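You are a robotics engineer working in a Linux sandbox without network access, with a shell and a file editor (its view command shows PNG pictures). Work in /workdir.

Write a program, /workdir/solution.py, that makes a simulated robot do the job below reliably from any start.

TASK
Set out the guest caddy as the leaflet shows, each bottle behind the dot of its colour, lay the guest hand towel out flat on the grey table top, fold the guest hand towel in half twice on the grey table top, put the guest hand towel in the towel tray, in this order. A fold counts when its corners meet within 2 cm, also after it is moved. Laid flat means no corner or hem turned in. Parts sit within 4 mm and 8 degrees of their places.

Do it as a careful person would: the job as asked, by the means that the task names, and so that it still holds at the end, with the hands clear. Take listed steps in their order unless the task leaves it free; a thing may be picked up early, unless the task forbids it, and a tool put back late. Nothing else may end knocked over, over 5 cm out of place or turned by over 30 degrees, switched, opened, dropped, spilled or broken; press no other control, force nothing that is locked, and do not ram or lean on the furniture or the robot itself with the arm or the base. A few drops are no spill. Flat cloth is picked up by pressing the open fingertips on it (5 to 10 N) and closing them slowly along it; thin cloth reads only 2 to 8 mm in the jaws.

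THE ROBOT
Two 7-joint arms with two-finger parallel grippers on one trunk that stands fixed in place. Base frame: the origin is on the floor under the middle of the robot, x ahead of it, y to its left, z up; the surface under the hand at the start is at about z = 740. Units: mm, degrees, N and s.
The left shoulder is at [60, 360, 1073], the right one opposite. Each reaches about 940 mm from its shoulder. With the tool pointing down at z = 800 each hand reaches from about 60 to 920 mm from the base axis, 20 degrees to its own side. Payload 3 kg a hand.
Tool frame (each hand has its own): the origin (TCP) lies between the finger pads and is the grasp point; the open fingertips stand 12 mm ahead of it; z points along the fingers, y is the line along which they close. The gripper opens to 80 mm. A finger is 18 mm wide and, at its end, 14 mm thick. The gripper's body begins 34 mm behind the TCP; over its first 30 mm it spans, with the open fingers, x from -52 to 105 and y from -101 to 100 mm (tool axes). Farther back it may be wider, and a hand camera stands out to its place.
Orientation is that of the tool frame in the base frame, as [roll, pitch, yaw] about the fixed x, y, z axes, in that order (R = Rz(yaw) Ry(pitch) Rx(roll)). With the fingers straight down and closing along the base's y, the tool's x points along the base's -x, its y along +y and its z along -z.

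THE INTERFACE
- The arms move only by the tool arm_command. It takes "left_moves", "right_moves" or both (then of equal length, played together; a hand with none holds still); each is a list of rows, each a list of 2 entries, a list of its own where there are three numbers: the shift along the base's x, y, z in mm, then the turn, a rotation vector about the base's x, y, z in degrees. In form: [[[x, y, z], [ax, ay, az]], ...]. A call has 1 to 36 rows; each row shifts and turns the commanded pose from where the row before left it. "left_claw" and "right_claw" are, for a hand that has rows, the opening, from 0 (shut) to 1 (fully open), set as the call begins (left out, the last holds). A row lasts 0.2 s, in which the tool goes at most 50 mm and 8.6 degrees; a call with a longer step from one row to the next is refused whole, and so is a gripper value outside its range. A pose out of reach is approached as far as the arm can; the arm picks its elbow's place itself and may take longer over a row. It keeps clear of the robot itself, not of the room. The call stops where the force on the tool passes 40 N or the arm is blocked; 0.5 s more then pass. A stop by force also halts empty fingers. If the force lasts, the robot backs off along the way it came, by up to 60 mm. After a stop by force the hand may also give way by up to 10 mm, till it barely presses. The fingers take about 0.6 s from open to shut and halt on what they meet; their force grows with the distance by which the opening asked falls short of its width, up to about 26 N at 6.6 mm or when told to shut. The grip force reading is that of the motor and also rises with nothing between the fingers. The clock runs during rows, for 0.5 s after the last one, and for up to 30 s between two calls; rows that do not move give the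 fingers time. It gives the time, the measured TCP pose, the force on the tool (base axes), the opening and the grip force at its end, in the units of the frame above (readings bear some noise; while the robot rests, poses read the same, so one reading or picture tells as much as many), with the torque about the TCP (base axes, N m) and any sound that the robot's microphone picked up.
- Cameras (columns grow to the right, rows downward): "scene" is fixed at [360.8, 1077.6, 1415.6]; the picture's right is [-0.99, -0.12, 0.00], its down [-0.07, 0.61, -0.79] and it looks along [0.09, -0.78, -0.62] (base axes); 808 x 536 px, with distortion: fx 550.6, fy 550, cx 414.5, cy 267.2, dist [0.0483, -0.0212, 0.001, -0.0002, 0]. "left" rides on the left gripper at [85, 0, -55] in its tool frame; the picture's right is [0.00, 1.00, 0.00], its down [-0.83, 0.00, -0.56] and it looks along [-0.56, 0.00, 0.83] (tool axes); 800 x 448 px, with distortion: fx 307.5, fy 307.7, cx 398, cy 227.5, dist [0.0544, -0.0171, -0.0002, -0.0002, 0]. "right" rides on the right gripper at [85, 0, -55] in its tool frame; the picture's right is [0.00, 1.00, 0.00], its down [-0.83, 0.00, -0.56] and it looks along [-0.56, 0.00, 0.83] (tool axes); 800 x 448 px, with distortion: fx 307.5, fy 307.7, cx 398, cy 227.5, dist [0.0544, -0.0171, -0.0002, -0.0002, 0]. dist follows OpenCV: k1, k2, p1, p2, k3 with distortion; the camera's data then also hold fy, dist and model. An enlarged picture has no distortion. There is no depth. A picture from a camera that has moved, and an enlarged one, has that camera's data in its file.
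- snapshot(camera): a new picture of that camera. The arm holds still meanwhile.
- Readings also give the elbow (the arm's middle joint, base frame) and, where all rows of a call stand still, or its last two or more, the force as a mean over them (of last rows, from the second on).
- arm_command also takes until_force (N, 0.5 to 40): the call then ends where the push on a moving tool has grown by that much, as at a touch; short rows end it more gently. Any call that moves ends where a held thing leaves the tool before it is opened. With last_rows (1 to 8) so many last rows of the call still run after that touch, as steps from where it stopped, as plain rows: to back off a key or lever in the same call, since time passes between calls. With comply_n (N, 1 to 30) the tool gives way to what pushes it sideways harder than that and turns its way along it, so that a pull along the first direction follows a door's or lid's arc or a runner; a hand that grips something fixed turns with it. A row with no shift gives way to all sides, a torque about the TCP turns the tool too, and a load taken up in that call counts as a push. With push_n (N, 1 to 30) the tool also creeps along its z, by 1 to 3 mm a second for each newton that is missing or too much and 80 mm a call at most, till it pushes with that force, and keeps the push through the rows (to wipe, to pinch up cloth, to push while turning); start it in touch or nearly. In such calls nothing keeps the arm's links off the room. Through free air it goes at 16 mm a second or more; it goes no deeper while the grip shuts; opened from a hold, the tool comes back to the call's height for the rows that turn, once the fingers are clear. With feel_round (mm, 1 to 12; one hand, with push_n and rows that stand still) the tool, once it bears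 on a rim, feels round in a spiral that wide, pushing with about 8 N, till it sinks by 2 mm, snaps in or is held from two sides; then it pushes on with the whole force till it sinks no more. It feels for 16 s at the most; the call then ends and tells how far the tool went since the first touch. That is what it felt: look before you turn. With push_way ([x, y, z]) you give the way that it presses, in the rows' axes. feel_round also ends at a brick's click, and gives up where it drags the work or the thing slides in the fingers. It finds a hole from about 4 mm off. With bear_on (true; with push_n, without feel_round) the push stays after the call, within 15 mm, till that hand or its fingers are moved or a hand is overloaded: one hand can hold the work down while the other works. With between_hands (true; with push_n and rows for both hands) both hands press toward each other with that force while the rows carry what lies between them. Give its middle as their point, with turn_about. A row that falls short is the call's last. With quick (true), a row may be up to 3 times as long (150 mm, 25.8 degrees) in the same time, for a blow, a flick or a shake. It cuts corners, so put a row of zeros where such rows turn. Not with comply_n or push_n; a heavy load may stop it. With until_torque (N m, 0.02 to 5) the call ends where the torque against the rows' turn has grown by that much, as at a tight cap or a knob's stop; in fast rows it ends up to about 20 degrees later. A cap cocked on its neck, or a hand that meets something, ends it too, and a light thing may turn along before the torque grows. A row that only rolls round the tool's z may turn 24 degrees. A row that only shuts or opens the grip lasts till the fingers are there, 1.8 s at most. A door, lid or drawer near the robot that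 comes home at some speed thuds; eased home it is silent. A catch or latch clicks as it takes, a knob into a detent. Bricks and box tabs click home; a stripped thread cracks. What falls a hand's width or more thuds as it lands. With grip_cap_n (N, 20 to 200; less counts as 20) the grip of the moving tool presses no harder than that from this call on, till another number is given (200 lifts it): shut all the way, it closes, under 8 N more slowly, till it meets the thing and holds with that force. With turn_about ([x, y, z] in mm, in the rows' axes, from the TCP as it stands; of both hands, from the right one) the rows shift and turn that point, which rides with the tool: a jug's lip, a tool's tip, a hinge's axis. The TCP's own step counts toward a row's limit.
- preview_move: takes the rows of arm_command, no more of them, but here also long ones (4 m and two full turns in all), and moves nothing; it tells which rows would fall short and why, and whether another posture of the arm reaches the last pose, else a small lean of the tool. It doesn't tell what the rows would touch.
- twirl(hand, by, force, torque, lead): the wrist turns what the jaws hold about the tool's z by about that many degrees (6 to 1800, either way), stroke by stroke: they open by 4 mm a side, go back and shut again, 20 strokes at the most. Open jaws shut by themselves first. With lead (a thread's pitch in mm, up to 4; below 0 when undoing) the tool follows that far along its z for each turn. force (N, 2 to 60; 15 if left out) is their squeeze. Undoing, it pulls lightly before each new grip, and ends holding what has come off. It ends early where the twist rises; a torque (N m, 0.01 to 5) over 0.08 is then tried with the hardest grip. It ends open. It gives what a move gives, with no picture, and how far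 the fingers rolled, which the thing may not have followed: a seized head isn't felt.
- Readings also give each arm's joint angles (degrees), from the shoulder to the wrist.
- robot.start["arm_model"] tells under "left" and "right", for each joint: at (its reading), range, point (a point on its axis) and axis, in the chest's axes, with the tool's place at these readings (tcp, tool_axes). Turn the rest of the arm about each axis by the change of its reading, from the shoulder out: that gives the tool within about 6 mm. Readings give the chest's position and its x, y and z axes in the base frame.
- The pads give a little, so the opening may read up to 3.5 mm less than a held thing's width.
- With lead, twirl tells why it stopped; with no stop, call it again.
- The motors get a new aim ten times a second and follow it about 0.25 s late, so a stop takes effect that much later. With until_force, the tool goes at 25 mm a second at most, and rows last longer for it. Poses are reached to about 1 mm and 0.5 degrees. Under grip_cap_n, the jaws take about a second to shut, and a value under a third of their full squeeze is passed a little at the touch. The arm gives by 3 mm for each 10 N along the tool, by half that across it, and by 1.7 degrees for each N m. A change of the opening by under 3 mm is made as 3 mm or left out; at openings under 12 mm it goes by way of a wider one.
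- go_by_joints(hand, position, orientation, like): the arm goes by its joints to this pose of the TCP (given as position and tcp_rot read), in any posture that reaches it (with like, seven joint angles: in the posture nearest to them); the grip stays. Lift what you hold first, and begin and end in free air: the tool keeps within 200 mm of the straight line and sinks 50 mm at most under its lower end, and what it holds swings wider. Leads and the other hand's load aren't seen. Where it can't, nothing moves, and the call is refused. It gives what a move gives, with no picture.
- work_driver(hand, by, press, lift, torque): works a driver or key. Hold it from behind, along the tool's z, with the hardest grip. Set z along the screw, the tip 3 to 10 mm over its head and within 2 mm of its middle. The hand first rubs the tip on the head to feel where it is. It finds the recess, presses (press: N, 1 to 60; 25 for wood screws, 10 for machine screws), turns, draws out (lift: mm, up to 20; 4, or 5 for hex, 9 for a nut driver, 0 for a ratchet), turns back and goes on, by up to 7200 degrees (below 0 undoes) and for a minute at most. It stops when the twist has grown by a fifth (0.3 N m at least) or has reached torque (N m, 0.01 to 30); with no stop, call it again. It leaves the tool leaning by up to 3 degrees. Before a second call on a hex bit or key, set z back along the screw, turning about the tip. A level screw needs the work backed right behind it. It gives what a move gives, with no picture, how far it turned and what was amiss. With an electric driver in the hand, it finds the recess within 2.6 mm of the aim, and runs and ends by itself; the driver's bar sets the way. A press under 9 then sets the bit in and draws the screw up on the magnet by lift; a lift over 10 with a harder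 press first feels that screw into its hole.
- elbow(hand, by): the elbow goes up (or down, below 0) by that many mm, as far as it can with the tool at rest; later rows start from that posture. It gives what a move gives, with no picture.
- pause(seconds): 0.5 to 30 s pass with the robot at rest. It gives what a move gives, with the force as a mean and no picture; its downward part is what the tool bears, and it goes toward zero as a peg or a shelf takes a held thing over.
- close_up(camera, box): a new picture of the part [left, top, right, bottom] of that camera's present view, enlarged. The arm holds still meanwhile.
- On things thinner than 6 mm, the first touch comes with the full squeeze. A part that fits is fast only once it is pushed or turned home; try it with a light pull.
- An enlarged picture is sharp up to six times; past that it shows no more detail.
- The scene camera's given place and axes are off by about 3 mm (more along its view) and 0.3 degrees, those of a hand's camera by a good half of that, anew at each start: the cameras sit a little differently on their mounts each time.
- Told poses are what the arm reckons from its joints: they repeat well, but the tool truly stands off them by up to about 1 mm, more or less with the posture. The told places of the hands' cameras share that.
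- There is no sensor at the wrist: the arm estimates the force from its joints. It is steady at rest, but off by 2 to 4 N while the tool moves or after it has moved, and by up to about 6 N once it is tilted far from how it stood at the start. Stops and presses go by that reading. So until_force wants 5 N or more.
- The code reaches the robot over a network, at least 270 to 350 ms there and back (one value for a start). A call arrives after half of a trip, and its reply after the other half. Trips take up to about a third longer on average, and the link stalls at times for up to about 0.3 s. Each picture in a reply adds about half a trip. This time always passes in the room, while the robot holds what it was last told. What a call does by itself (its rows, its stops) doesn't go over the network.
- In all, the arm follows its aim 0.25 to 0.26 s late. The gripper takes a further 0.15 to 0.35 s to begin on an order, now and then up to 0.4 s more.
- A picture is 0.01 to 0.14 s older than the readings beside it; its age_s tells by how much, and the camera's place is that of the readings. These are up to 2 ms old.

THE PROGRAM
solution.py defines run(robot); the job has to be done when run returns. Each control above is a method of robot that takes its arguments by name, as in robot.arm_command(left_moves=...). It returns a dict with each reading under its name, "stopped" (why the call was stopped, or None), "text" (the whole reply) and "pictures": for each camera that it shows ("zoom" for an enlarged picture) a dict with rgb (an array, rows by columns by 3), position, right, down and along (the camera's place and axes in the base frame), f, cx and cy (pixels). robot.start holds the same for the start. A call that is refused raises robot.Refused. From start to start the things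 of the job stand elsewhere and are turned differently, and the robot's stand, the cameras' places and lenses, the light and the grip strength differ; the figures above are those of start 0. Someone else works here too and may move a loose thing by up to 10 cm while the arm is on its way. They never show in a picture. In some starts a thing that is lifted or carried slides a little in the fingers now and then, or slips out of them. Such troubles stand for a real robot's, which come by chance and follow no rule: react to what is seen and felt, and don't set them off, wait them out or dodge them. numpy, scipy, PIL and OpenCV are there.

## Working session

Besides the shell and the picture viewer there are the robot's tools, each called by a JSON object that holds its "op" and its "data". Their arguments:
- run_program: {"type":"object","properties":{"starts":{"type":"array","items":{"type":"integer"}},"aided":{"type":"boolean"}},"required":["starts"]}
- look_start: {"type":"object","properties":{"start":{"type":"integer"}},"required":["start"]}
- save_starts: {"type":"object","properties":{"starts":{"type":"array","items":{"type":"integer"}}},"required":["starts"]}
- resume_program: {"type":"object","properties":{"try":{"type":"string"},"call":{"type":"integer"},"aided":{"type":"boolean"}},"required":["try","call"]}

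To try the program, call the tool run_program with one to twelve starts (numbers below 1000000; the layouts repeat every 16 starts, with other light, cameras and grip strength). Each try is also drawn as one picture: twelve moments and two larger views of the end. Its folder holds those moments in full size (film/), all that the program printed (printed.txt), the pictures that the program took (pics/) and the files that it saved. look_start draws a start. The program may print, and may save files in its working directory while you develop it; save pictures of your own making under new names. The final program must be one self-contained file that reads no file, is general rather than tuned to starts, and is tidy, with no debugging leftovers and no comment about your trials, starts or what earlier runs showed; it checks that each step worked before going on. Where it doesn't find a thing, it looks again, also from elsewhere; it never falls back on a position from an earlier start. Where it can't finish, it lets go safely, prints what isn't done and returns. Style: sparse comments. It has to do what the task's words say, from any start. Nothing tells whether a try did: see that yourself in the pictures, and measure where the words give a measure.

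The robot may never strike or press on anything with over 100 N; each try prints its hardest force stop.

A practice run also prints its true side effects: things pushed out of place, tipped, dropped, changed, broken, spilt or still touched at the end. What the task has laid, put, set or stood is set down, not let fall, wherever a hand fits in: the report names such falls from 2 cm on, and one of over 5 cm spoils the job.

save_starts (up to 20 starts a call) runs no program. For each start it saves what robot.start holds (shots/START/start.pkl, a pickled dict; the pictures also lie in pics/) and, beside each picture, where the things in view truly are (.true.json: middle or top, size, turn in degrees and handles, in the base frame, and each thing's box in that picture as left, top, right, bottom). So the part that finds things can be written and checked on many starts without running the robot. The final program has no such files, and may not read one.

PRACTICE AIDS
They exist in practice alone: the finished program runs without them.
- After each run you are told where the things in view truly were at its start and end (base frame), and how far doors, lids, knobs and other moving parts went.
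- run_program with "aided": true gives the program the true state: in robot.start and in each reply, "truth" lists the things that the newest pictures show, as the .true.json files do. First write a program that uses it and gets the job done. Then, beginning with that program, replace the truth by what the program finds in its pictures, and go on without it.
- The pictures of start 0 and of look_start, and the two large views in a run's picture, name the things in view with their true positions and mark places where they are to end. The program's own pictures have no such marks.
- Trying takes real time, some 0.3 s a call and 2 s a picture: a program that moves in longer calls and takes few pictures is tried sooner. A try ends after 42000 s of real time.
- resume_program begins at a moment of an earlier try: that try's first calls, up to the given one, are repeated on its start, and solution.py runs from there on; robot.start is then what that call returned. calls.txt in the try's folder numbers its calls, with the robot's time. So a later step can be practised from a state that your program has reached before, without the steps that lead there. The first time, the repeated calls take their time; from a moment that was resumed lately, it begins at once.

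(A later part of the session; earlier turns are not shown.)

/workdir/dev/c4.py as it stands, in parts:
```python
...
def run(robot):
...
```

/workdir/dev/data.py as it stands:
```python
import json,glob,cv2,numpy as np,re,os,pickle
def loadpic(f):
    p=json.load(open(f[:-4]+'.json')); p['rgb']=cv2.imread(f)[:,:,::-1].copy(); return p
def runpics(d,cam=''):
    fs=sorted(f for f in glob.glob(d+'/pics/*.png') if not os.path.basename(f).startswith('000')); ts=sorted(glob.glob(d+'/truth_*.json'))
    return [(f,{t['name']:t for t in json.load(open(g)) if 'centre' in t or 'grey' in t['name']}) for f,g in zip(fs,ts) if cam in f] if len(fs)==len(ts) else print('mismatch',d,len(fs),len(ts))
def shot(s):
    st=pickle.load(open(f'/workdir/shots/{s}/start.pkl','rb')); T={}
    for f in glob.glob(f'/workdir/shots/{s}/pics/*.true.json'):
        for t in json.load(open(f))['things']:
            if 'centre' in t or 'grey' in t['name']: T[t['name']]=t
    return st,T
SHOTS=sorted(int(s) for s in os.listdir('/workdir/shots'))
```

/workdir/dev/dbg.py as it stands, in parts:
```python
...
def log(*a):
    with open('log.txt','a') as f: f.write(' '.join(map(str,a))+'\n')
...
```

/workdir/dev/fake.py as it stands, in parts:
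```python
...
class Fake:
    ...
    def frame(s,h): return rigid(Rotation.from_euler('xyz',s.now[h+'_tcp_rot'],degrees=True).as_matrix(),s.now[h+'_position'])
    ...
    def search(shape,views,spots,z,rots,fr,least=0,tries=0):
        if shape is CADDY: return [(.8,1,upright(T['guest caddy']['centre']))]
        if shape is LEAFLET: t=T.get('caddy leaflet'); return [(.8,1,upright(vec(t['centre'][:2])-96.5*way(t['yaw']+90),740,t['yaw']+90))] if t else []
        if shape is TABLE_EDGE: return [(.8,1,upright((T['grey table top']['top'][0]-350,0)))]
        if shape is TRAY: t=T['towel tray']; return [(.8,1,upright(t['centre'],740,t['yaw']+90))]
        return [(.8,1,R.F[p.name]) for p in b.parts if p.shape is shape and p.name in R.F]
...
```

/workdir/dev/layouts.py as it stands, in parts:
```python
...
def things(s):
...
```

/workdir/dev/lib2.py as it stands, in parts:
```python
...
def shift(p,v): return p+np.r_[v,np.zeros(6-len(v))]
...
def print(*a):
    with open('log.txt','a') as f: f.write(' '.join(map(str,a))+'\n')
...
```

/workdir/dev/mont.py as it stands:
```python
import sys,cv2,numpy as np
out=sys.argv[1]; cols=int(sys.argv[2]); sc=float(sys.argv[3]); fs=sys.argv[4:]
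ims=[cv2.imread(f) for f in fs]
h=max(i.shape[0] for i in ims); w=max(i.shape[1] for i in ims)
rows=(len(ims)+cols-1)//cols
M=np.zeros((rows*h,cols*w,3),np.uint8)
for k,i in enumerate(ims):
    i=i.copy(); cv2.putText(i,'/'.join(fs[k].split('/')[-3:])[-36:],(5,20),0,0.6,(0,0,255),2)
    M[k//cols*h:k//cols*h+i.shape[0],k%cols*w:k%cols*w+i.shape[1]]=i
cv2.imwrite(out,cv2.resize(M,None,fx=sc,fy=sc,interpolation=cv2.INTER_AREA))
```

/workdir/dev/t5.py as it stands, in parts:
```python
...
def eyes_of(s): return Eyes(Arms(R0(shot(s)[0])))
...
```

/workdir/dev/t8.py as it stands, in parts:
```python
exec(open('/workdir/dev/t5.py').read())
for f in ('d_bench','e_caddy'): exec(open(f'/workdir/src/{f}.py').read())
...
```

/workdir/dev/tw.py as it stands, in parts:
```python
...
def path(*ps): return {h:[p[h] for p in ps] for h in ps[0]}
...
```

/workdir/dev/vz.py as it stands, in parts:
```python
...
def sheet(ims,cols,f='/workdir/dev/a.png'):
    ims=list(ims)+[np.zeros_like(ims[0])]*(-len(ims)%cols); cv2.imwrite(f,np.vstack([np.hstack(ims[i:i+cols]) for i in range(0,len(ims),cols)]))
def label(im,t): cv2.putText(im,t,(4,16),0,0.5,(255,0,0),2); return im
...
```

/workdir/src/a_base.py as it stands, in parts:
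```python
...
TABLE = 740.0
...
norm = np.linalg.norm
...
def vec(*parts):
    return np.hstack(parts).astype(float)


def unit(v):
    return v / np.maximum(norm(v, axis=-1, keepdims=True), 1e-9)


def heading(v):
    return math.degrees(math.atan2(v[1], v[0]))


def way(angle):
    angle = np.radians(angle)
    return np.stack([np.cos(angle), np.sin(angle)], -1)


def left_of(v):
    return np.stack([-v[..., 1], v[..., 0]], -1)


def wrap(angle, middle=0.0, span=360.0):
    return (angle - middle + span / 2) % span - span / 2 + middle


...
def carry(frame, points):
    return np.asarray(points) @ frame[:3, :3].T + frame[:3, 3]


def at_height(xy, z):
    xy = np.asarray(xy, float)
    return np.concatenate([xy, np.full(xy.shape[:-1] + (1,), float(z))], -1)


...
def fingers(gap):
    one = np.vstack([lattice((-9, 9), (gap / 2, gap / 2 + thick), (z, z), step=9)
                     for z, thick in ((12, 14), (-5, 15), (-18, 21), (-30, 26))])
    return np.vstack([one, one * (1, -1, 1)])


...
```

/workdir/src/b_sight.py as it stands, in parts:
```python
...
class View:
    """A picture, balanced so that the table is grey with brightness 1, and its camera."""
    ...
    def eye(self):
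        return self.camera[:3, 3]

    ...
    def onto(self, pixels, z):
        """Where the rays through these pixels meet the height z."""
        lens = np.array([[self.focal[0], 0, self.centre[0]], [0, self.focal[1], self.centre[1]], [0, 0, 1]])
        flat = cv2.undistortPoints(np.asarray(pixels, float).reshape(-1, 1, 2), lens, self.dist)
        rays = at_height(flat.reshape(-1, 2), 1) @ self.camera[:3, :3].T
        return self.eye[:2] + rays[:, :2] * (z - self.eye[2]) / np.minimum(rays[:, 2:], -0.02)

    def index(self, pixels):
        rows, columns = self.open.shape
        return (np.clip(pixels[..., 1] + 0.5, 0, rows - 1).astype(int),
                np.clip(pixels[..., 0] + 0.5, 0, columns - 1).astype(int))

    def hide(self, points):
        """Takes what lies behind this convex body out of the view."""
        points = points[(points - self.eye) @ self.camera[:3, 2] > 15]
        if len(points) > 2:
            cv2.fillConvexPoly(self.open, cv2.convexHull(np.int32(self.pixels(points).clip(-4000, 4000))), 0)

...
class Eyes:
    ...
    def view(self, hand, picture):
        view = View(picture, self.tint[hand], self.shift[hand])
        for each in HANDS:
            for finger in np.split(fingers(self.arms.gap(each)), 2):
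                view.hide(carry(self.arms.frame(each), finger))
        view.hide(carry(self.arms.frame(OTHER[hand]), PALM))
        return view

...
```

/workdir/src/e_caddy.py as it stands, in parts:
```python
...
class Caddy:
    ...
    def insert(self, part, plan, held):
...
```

View /workdir/dev/a.png

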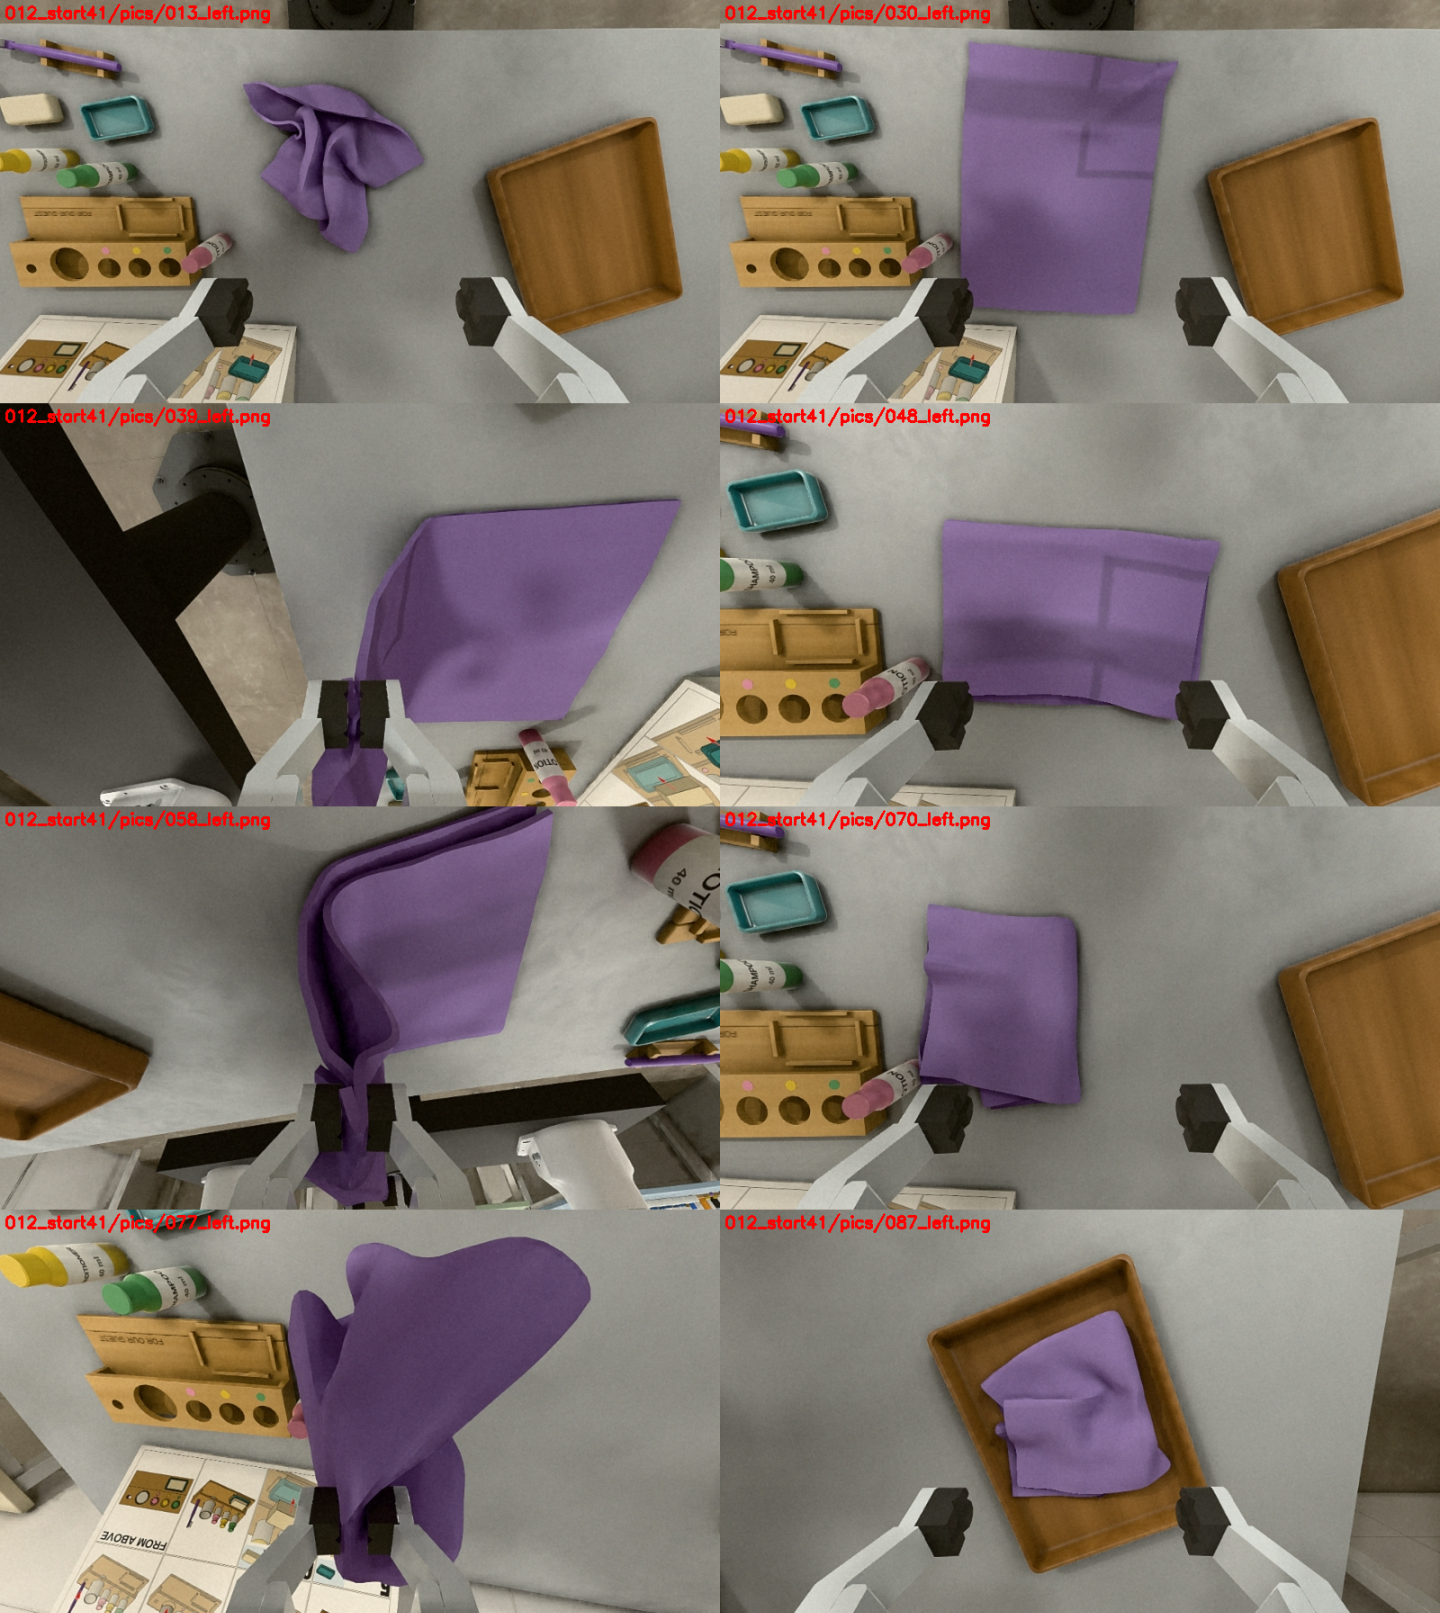

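```bash
cd /workdir; cat dev/layouts.py | head -30; python - <<'E'
import sys; sys.path.insert(0,'dev')
from layouts import things
for L in range(16):
    T={}
    for k in range(L,48,16): T.update(things(k))
    g=lambda n,k='centre':(tuple(int(v) for v in T[n][k][:2]),int(T[n].get('yaw',0))) if n in T else None
    print(L,'edge',T['grey table top']['top'][0]-350,'ty',T['grey table top']['top'][1],'caddy',g('guest caddy')[0],'leaf',g('caddy leaflet'),'tray',g('towel tray'),'rest',g('toothbrush rest'),'towel',g('guest hand towel')[0])
E
for d in runs/013_start*; do echo "== $d"; grep "^TWO\|^back\|^fold1\|^ERR1" $d/log.txt | cut -c1-150 | head -14; done | head -90
```

```text
import json,glob,numpy as np,cv2,pickle
def things(s):
    T={}
    for f in glob.glob(f'/workdir/shots/{s}/pics/*.true.json'):
        for t in json.load(open(f))['things']:
            if t['name']=='towel tray' and 'top' in t: continue
            T[t['name']]=t
    tb=T['grey table top']['top']
    T.setdefault('guest caddy',dict(centre=[tb[0]-46,tb[1]-360,757],size=[250,134,34],yaw=-90))
    return T
def rect(c,sz,yaw):
    a=np.radians(yaw); u=np.array([np.cos(a),np.sin(a)]); v=np.array([-u[1],u[0]])
    return np.array([np.array(c[:2])+u*sz[0]/2*i+v*sz[1]/2*j for i,j in((1,1),(1,-1),(-1,-1),(-1,1))])
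if __name__=='__main__':
    ims=[]
    for s in range(16):
        T=things(s); im=np.full((380,500,3),255,np.uint8)
        P=lambda p:np.int32(np.c_[250-np.array(p).reshape(-1,2)[:,1]/3.2,370-np.array(p).reshape(-1,2)[:,0]/3.2])
        for n,t in T.items():
            if 'towel' in n and 'hand' in n:
                cv2.polylines(im,[P(np.array(t['corners'])[:,:2])],True,(200,0,200))
                for k,c in enumerate(t['own_corners']): cv2.putText(im,str(k),tuple(map(int,P(c[:2])[0]+[-3,4])),0,0.4,(200,0,200))
                continue
            c=t.get('centre',t.get('top')); sz=t['size']; yaw=t['yaw']
            if n=='guest toothbrush': sz=[12,168]
            cv2.polylines(im,[P(rect(c,sz,yaw))],True,(0,0,0))
        for y in(360,-360):
            c=tuple(map(int,P([60,y])[0])); cv2.circle(im,c,3,(255,0,0),-1); cv2.circle(im,c,int(320/3.2),(255,150,150)); cv2.circle(im,c,int(820/3.2),(255,150,150))
        cv2.putText(im,str(s),(5,20),0,0.7,(0,0,255),2); im[0]=im[:,0]=0; ims.append(im)
    cv2.imwrite('/workdir/dev/a.png',np.vstack([np.hstack(ims[i:i+4]) for i in range(0,16,4)]))
0 edge 288.0 ty 200.0 caddy (592, -160) leaf ((829, -127), -99) tray ((496, 592), -86) rest ((330, -182), -96) towel (465, 258)
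1 edge 388.0 ty 0.0 caddy (692, -360) leaf ((922, -384), -86) tray ((702, 367), -100) rest ((470, -330), -86) towel (665, 56)
2 edge 338.0 ty 0.0 caddy (642, -360) leaf ((857, -412), -87) tray ((577, 376), -85) rest ((400, -373), -88) towel (534, -11)
3 edge 288.0 ty 100.0 caddy (592, -260) leaf ((802, -173), -92) tray ((488, 505), -81) rest ((345, -255), -125) towel (467, 102)
4 edge 388.0 ty 0.0 caddy (692, -360) leaf ((926, -359), -92) tray ((681, 420), -72) rest ((468, -219), -87) towel (595, -5)
5 edge 388.0 ty -200.0 caddy (692, -560) leaf None tray ((592, 119), -115) rest ((440, -550), -90) towel (586, -165)
6 edge 388.0 ty 0.0 caddy (692, -360) leaf ((907, -366), -98) tray ((644, 351), -68) rest ((457, -345), -82) towel (559, 25)
7 edge 338.0 ty 100.0 caddy (642, -260) leaf ((878, -207), -90) tray ((634, 421), -79) rest ((390, -230), -87) towel (560, 168)
8 edge 338.0 ty 50.0 caddy (642, -310) leaf ((851, -211), -88) tray ((646, 365), -64) rest ((396, -355), -89) towel (535, 144)
9 edge 338.0 ty 0.0 caddy (642, -360) leaf ((885, -298), -94) tray ((629, 373), -69) rest ((386, -357), -100) towel (541, -4)
10 edge 388.0 ty 0.0 caddy (692, -360) leaf ((965, -327), -90) tray ((710, 374), -68) rest ((450, -343), -104) towel (576, -14)
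11 edge 338.0 ty -50.0 caddy (642, -410) leaf ((870, -447), -94) tray ((575, 299), -113) rest ((401, -393), -95) towel (600, -21)
12 edge 288.0 ty 100.0 caddy (592, -260) leaf ((795, -218), -83) tray ((583, 475), -76) rest ((339, -232), -113) towel (524, 149)
13 edge 188.0 ty 100.0 caddy (492, -260) leaf ((745, -130), -85) tray ((393, 395), -75) rest ((235, -219), -85) towel (417, 143)
14 edge 238.0 ty 150.0 caddy (542, -210) leaf ((765, -162), -89) tray ((449, 557), -61) rest ((288, -190), -90) towel (445, 213)
15 edge 338.0 ty 50.0 caddy (642, -310) leaf ((860, -284), -100) tray ((603, 386), -61) rest ((396, -319), -112) towel (552, 33)
== runs/013_start105
fold1 799 96.2 ([[474, 51, 749], [698, 225, 773], [724, 236, 743], [728, -61, 743]], 0.55, 782.0)
ERR1 30 14 left [-26.6  -9.3] right [-246.3 -128. ] moved 2.4310573998348195
== runs/013_start121
== runs/013_start137
== runs/013_start153
== runs/013_start169
== runs/013_start185
== runs/013_start25
== runs/013_start41
fold1 816 96.8 ([[623, -97, 752], [614, 189, 753], [610, 188, 743], [612, -107, 743]], 0.51, 760.0)
ERR1 30 20 left [4. 1.] right [ 10.9 -10.1] moved 9.986305565365074
TWO left 52 24 3 24 6 4 1 gap 6.1 z 832.0 743.0
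TWO right 52 10 3 24 6 11 -10 gap 6.8 z 837.0 835.0
back 1029 122.9 ([[653, -97, 744], [650, 188, 747], [657, 157, 743], [631, -122, 746]], 0.52, 762.0)
== runs/013_start57
== runs/013_start73
fold1 791 91.7 ([[633, -116, 757], [597, 172, 762], [600, 168, 743], [631, -124, 744]], 0.51, 762.0)
ERR1 30 14 left [-2.6  4.2] right [ 2.7 -7.8] moved 4.61431632460313
TWO left 30 24 7 14 12 -3 4 gap 0.0 z 759.0 743.0
TWO right 30 24 0 14 12 3 -8 gap 0.0 z 747.0 743.0
back 889 110.8 ([[638, -116, 747], [600, 173, 759], [600, 169, 743], [630, -125, 743]], 0.51, 761.0)
TWO left 52 10 0 14 12 0 4 gap 8.1 z 826.0 809.0
TWO right 40 24 7 14 12 9 -8 gap 4.9 z 814.0 821.0
back 1067 127.9 ([[659, -108, 746], [632, 178, 751], [628, 173, 743], [650, -116, 750]], 0.51, 761.0)
TWO left 30 24 0 24 6 4 5 gap 4.2 z 815.0 743.0
TWO right 30 24 3 24 6 10 -7 gap 4.8 z 827.0 753.0
back 1193 144.2 ([[685, -102, 749], [651, 178, 749], [650, 180, 743], [672, -111, 749]], 0.51, 762.0)
TWO left 30 24 3 24 6 1 -2 gap 4.7 z 820.0 813.0
TWO right 52 24 7 24 6 14 -8 gap 7.3 z 820.0 825.0
back 1350 161.2 ([[720, -93, 746], [672, 186, 748], [671, 183, 743], [706, -106, 745]], 0.51, 761.0)
== runs/013_start89
== runs/013_start9
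```

```bash
cd /workdir; cat dev/t5.py | head -30; python - <<'E'
import sys; sys.path.insert(0,'dev')
from data import *
import subprocess
fs=[]
for L in range(16):
    fs.append(f'shots/{L}/pics/000_left.png')
subprocess.run(['python','dev/mont.py','dev/a.png','4','0.5']+fs)
E
```

```text
exec(open('/workdir/dev/vz.py').read())
NAMES={'green bottle':'guest shampoo bottle','yellow bottle':'guest conditioner bottle','pink bottle':'guest lotion bottle','beaker':'guest beaker','toothbrush':'guest toothbrush','soap dish':'guest soap dish','soap':'guest soap'}
def truthframe(t):
    if 'brush' in t['name'] and t['tilt']>45:
        e=vec(way(t['yaw']-90),0); return rigid(lying(t['yaw']-90),vec(t['centre'][:2],757)-84*e)
    return upright(t['centre'],t['foot_top_z'][0],t['yaw']+90)
class R0:
    def __init__(s,st): s.start=st
def eyes_of(s): return Eyes(Arms(R0(shot(s)[0])))
def runviews(d,cam='right',gap=80):
    E=eyes_of(int(d.split('start')[1]))
    for f,T in runpics(d,cam):
        p=loadpic(f); h='left' if 'left' in f else 'right'; v=View(p,E.tint[h],E.shift[h]); v.pic=p; v.name=f[-30:].replace('/pics/',' ').replace('_right.png',''); v.T=T
        v.tool=v.camera@np.linalg.inv(np.linalg.inv(E.arms.frame(h))@E.first[h].camera)
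        if gap:
            for fg in np.split(fingers(gap),2): v.hide(carry(v.tool,fg))
        yield v
```

View /workdir/dev/a.png

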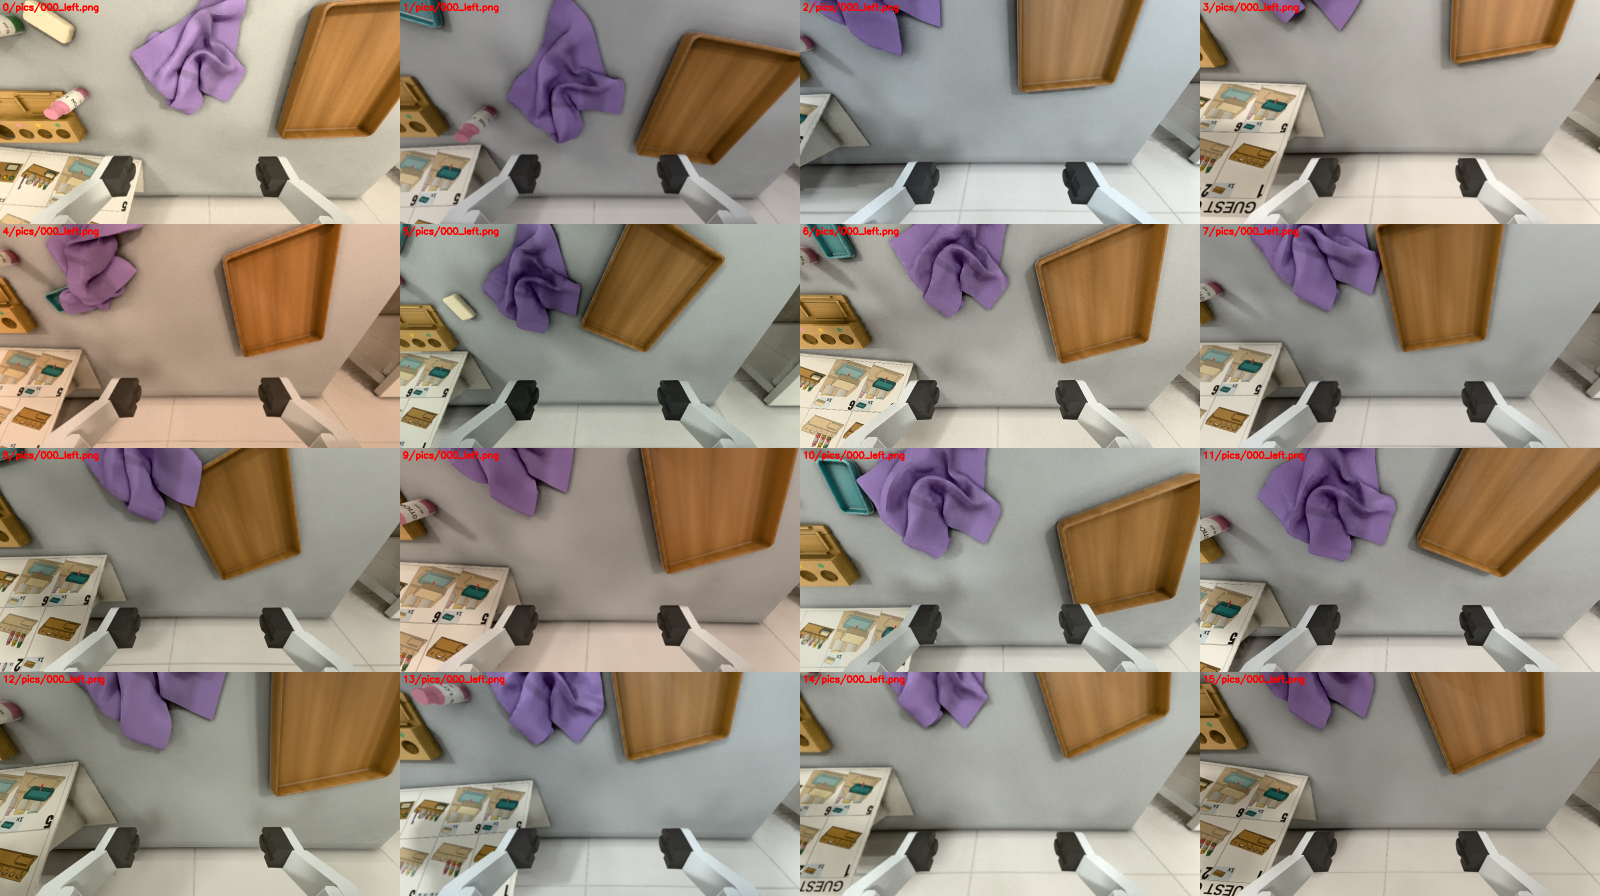

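```bash
cd /workdir; cat > src/f_outline.py <<'E'


# ---------------------------------------------------------------- the towel's outline

WIDTH, LENGTH, LAYER = 298.0, 398.0, 6.0
Corner = namedtuple("Corner", "at inward angle doubt")


def line_through(points):
    """The middle, direction and scatter of points along a line."""
    middle = points.mean(0)
    _, spread, axis = np.linalg.svd(points - middle, full_matrices=False)
    return middle, axis[0] * np.sign(axis[0] @ (points[-1] - points[0]) + 1e-9), spread[1] / math.sqrt(len(points))


def crossing(a, u, b, v):
    return a + u * ((b - a) @ left_of(v)) / (u @ left_of(v) + 1e-9)


class Outline:
    """The rim of the towel on the table, anticlockwise in steps of 2 mm, where it lies so many layers deep."""

    def __init__(self, view, layers=1):
        self.points, self.seen, self.area, self.corners = np.zeros((0, 2)), np.zeros(0, bool), 0.0, []
        mask = cv2.morphologyEx(np.uint8(view.mask("purple")) & view.open, cv2.MORPH_CLOSE, np.ones((3, 3)))
        bulk = cv2.morphologyEx(mask, cv2.MORPH_OPEN, np.ones((15, 15)))
        _, pieces = cv2.connectedComponents(mask)
        spots = view.onto(np.argwhere(bulk[::4, ::4])[:, ::-1] * 4, TABLE) if bulk[::4, ::4].any() else np.zeros((0, 2))
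        near = pieces[::4, ::4][bulk[::4, ::4] > 0][(np.abs(spots - (560, 50)) < (440, 700)).all(1)]
        if len(near) < 40:
            return
        large = cv2.resize(np.float32(pieces == np.bincount(near).argmax()), None, fx=3, fy=3)
        rims = cv2.findContours(np.uint8(large > 0.5), cv2.RETR_EXTERNAL, cv2.CHAIN_APPROX_NONE)[0]
        pixels = (max(rims, key=len)[:, 0] - 1) / 3
        high, low = view.onto(pixels, TABLE + LAYER * layers), view.onto(pixels, TABLE + 1)
        sense = np.sign(cv2.contourArea(np.float32(high), True))
        inward = sense * left_of(np.roll(high, -12, 0) - np.roll(high, 12, 0))
        points = np.where(((view.eye[:2] - high) * inward).sum(1, keepdims=True) < 0, low, high)[::int(sense)]
        points = np.mean([np.roll(points, k, 0) for k in range(-3, 4)], 0)
        run = np.cumsum(norm(points - np.roll(points, 1, 0), axis=1))
        at = np.arange(0, run[-1], 2.0)
        self.points = np.column_stack([np.interp(at, run, c) for c in points.T])
        seen = cv2.erode(view.open, np.ones((7, 7)))[view.index(pixels)][::int(sense)]
        self.seen = np.interp(at, run, seen) > 0.99
        self.area = cv2.contourArea(np.float32(self.points)) / (WIDTH * LENGTH)
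        self.find_corners()

    def find_corners(self):
        """A corner of the towel is square and sharp, between straight hems; a fold seldom is all that."""
        points = self.points
        before, after = unit(points - np.roll(points, 10, 0)), unit(np.roll(points, -10, 0) - points)
        bend = np.degrees(np.arctan2((left_of(before) * after).sum(1), (before * after).sum(1)))
        for i in np.flatnonzero((bend > 45) & (bend >= np.max([np.roll(bend, k) for k in range(-10, 11)], 0))):
            arms = [points.take(i + np.arange(*span), 0, mode="wrap") for span in ((-17, -2), (3, 18))]
            if self.seen.take(i + np.arange(-9, 10), mode="wrap").all():
                (a, u, first), (b, v, second) = map(line_through, arms)
                angle, tip = 180 - wrap(heading(v) - heading(u), 90), crossing(a, u, b, v)
                blunt = norm(points.take(i + np.arange(-4, 5), 0, mode="wrap") - tip, axis=1).min()
                doubt = abs(angle - 88) / 15 + blunt / 3 + (first + second) / 1.5
                self.corners.append(Corner(tip if blunt < 6 else points[i], unit(v - u), angle, doubt))

    @property
    def middle(self):
        return (self.points.min(0) + self.points.max(0)) / 2

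    def corner_near(self, xy, within):
        return min((c for c in self.corners if norm(c.at - xy) < within), key=lambda c: norm(c.at - xy), default=None)

    def quad(self):
        """The outermost points toward the far right, far left, near left and near right."""
        yaw = wrap(cv2.minAreaRect(np.float32(self.points))[2], 0, 90)
        tips = self.points[np.argmax(self.points @ way(yaw + vec(-45, 45, 135, 225)).T, 0)]
        return np.array([getattr(self.corner_near(tip, 8), "at", tip) for tip in tips])
E
cat > dev/t10.py <<'E'
exec(open('/workdir/dev/t5.py').read()); exec(open('/workdir/src/f_outline.py').read())
def towel_views(d):
    s=int(d.split('start')[1])
    if s not in SHOTS: return
    E=eyes_of(s); L=[l for l in open(d+'/log.txt') if re.match(r'(dragged|laid|fold1|fold2|nopinch|apex|apex2|down2|hang|in|end|lifted|back) ',l)]
    calls={}
    for l in open(d+'/calls.txt'):
        m=re.match(r'\s*(\d+)\D+?([\d.]+) ?s',l)
    for f in sorted(glob.glob(d+'/pics/*_left.png'))[1:]:
        if not L: break
        l=L.pop(0); tag=l.split()[0]
        p=loadpic(f); v=View(p,E.tint['left'],E.shift['left']); v.pic=p; v.tag=tag; v.name=d[-11:]+' '+tag
        m=re.search(r'\((\[\[.*\]\])',l); v.C=np.array(eval(m.group(1)),float) if m else None
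        v.tool=v.camera@np.linalg.inv(np.linalg.inv(E.arms.frame('left'))@E.first['left'].camera)
        for fg in np.split(fingers(80),2): v.hide(carry(v.tool,fg))
        yield v
def show(v,o,C=None,size=320):
    px=v.pixels(at_height(o.points,746)); c=(px.min(0)+px.max(0))/2; r=np.ptp(px,axis=0).max()/2+20; k=size/2/r; g=c-r
    im=cv2.warpAffine(v.pic['rgb'][:,:,::-1].copy(),np.array([[k,0,(.5-g[0])*k-.5],[0,k,(.5-g[1])*k-.5]]),(size,size),flags=cv2.INTER_CUBIC)
    P=lambda p:tuple(np.int32((v.pixels(p[None])[0]-g+.5)*k-.5).tolist())
    for c in o.corners:
        cv2.circle(im,P(vec(c.at,746)),4,(0,255,255),1); cv2.putText(im,f'{c.doubt:.1f}',P(vec(c.at+c.inward*25,746)),0,.45,(0,255,255),1)
    if C is not None:
        for i,c in enumerate(C): cv2.putText(im,str(i),P(c),0,.5,(0,0,255),2); cv2.circle(im,P(c),1,(0,0,255),-1)
    return label(im,v.name+f' {o.area:.2f}')
if __name__=='__main__':
    ims=[]
    for d in sorted(glob.glob('/workdir/runs/01[0-3]_*')):
        for v in towel_views(d):
            if v.tag in('dragged','laid'):
                o=Outline(v)
                if v.tag=='laid' and o.area>.93:
                    Q=o.quad(); print(v.name,round(o.area,3),[(q-v.C[np.argmin(norm(v.C[:,:2]-q,axis=1)),:2]).round().tolist() for q in Q],norm(Q-np.roll(Q,1,0),axis=1).round(),v.C[:,2])
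                else: ims.append(show(v,o,v.C))
    print(len(ims)); sheet(ims[:30],6); sheet(ims[30:60],6,'/workdir/dev/b.png')
E
python dev/t10.py
```

```text
010_start11 laid 0.989 [[-1.0, -0.0], [-2.0, -1.0], [-3.0, 0.0], [-1.0, -2.0]] [406. 297. 394. 290.] [743. 743. 744. 752.]
010_start22 laid 1.006 [[1.0, -2.0], [-2.0, -1.0], [-1.0, -0.0], [-2.0, -4.0]] [412. 298. 407. 287.] [744. 743. 744. 755.]
010_start23 laid 0.969 [[36.0, -21.0], [-2.0, -0.0], [-2.0, 1.0], [-4.0, -6.0]] [382. 302. 409. 286.] [743. 743. 747. 755.]
010_start25 laid 1.021 [[2.0, -2.0], [-2.0, -2.0], [1.0, 1.0], [-2.0, -2.0]] [421. 292. 408. 276.] [746. 743. 743. 753.]
010_start27 laid 0.992 [[-2.0, 2.0], [-3.0, -2.0], [-3.0, -1.0], [-3.0, -1.0]] [409. 293. 402. 286.] [743. 743. 743. 750.]
010_start38 laid 0.993 [[-2.0, -1.0], [-4.0, -3.0], [-4.0, -1.0], [-4.0, -5.0]] [407. 295. 402. 287.] [743. 743. 743. 755.]
010_start41 laid 0.979 [[20.0, -16.0], [-0.0, -2.0], [1.0, -2.0], [-1.0, -2.0]] [389. 300. 401. 281.] [743. 743. 743. 746.]
010_start54 laid 0.996 [[-4.0, 1.0], [-4.0, -0.0], [-3.0, 2.0], [-3.0, -2.0]] [411. 297. 405. 285.] [743. 743. 745. 751.]
/010_start6 laid 0.993 [[-4.0, 1.0], [-3.0, 39.0], [-1.0, -1.0], [-4.0, -3.0]] [401. 301. 373. 282.] [743. 743. 743. 754.]
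/010_start7 laid 0.961 [[38.0, -11.0], [-2.0, 0.0], [0.0, 2.0], [-0.0, -1.0]] [385. 299. 405. 279.] [743. 743. 750. 750.]
/010_start9 laid 0.972 [[-2.0, 0.0], [-3.0, 0.0], [-7.0, 2.0], [-3.0, -1.0]] [409. 296. 385. 286.] [743. 743. 743. 750.]
011_start11 laid 0.987 [[-1.0, 0.0], [-3.0, -0.0], [-3.0, 1.0], [-2.0, -1.0]] [411. 296. 402. 280.] [743. 743. 744. 751.]
011_start25 laid 0.992 [[-4.0, -4.0], [-1.0, -3.0], [-5.0, -0.0], [-0.0, -1.0]] [396. 286. 397. 284.] [743. 743. 743. 753.]
011_start27 laid 0.992 [[-1.0, -0.0], [-2.0, -1.0], [-0.0, -1.0], [-0.0, -4.0]] [397. 295. 405. 285.] [743. 743. 745. 753.]
011_start41 laid 1.006 [[1.0, -4.0], [-1.0, -4.0], [1.0, -2.0], [-1.0, -6.0]] [406. 297. 408. 290.] [743. 743. 743. 752.]
011_start43 laid 0.996 [[3.0, 2.0], [1.0, 2.0], [-2.0, 4.0], [1.0, 1.0]] [416. 296. 406. 276.] [743. 743. 747. 751.]
011_start57 laid 0.946 [[-0.0, -2.0], [2.0, -12.0], [-2.0, 0.0], [-1.0, -1.0]] [412. 286. 369. 285.] [743. 743. 753. 752.]
011_start59 laid 0.973 [[-3.0, 0.0], [-3.0, -0.0], [-4.0, 1.0], [-3.0, 0.0]] [411. 296. 395. 278.] [743. 743. 744. 751.]
011_start75 laid 0.999 [[-4.0, -1.0], [-3.0, -2.0], [-3.0, -2.0], [-1.0, -3.0]] [402. 296. 408. 283.] [743. 743. 743. 751.]
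012_start11 laid 1.022 [[-1.0, -0.0], [-2.0, -1.0], [-1.0, -0.0], [-2.0, -2.0]] [412. 296. 414. 292.] [743. 743. 743. 748.]
012_start22 laid 1.013 [[-1.0, -1.0], [-1.0, -2.0], [-2.0, 3.0], [-0.0, -2.0]] [404. 295. 407. 294.] [743. 743. 751. 745.]
012_start25 laid 1.01 [[-1.0, -2.0], [-1.0, -1.0], [-0.0, -2.0], [-0.0, -2.0]] [396. 296. 412. 292.] [743. 743. 743. 754.]
012_start27 laid 1.018 [[-4.0, 1.0], [-2.0, -2.0], [-1.0, -1.0], [-3.0, -2.0]] [405. 293. 408. 290.] [743. 743. 743. 743.]
012_start38 laid 1.009 [[-1.0, -1.0], [-5.0, -2.0], [-3.0, -2.0], [-2.0, -5.0]] [404. 296. 407. 291.] [743. 743. 743. 754.]
012_start41 laid 0.991 [[2.0, 21.0], [-1.0, -4.0], [-3.0, 2.0], [1.0, -2.0]] [408. 271. 400. 294.] [743. 743. 753. 744.]
012_start43 laid 1.015 [[3.0, 2.0], [1.0, 2.0], [-1.0, 1.0], [-1.0, -3.0]] [415. 296. 401. 291.] [743. 743. 750. 752.]
012_start57 laid 1.021 [[1.0, -2.0], [-2.0, -1.0], [-0.0, -0.0], [-2.0, -2.0]] [402. 297. 410. 294.] [743. 743. 743. 752.]
/012_start9 laid 0.955 [[-4.0, 7.0], [-3.0, -0.0], [-5.0, 5.0], [-2.0, 0.0]] [404. 290. 391. 287.] [743. 743. 760. 748.]
013_start41 laid 1.003 [[1.0, -3.0], [0.0, -2.0], [-0.0, -3.0], [-0.0, -3.0]] [418. 273. 408. 297.] [745. 743. 743. 744.]
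013_start57 laid 1.021 [[3.0, -2.0], [1.0, -0.0], [0.0, 0.0], [-0.0, 0.0]] [413. 286. 410. 297.] [745. 743. 746. 749.]
013_start73 laid 0.969 [[14.0, -8.0], [43.0, 8.0], [-0.0, -3.0], [-1.0, -3.0]] [419. 296. 363. 296.] [745. 743. 757. 764.]
55
```

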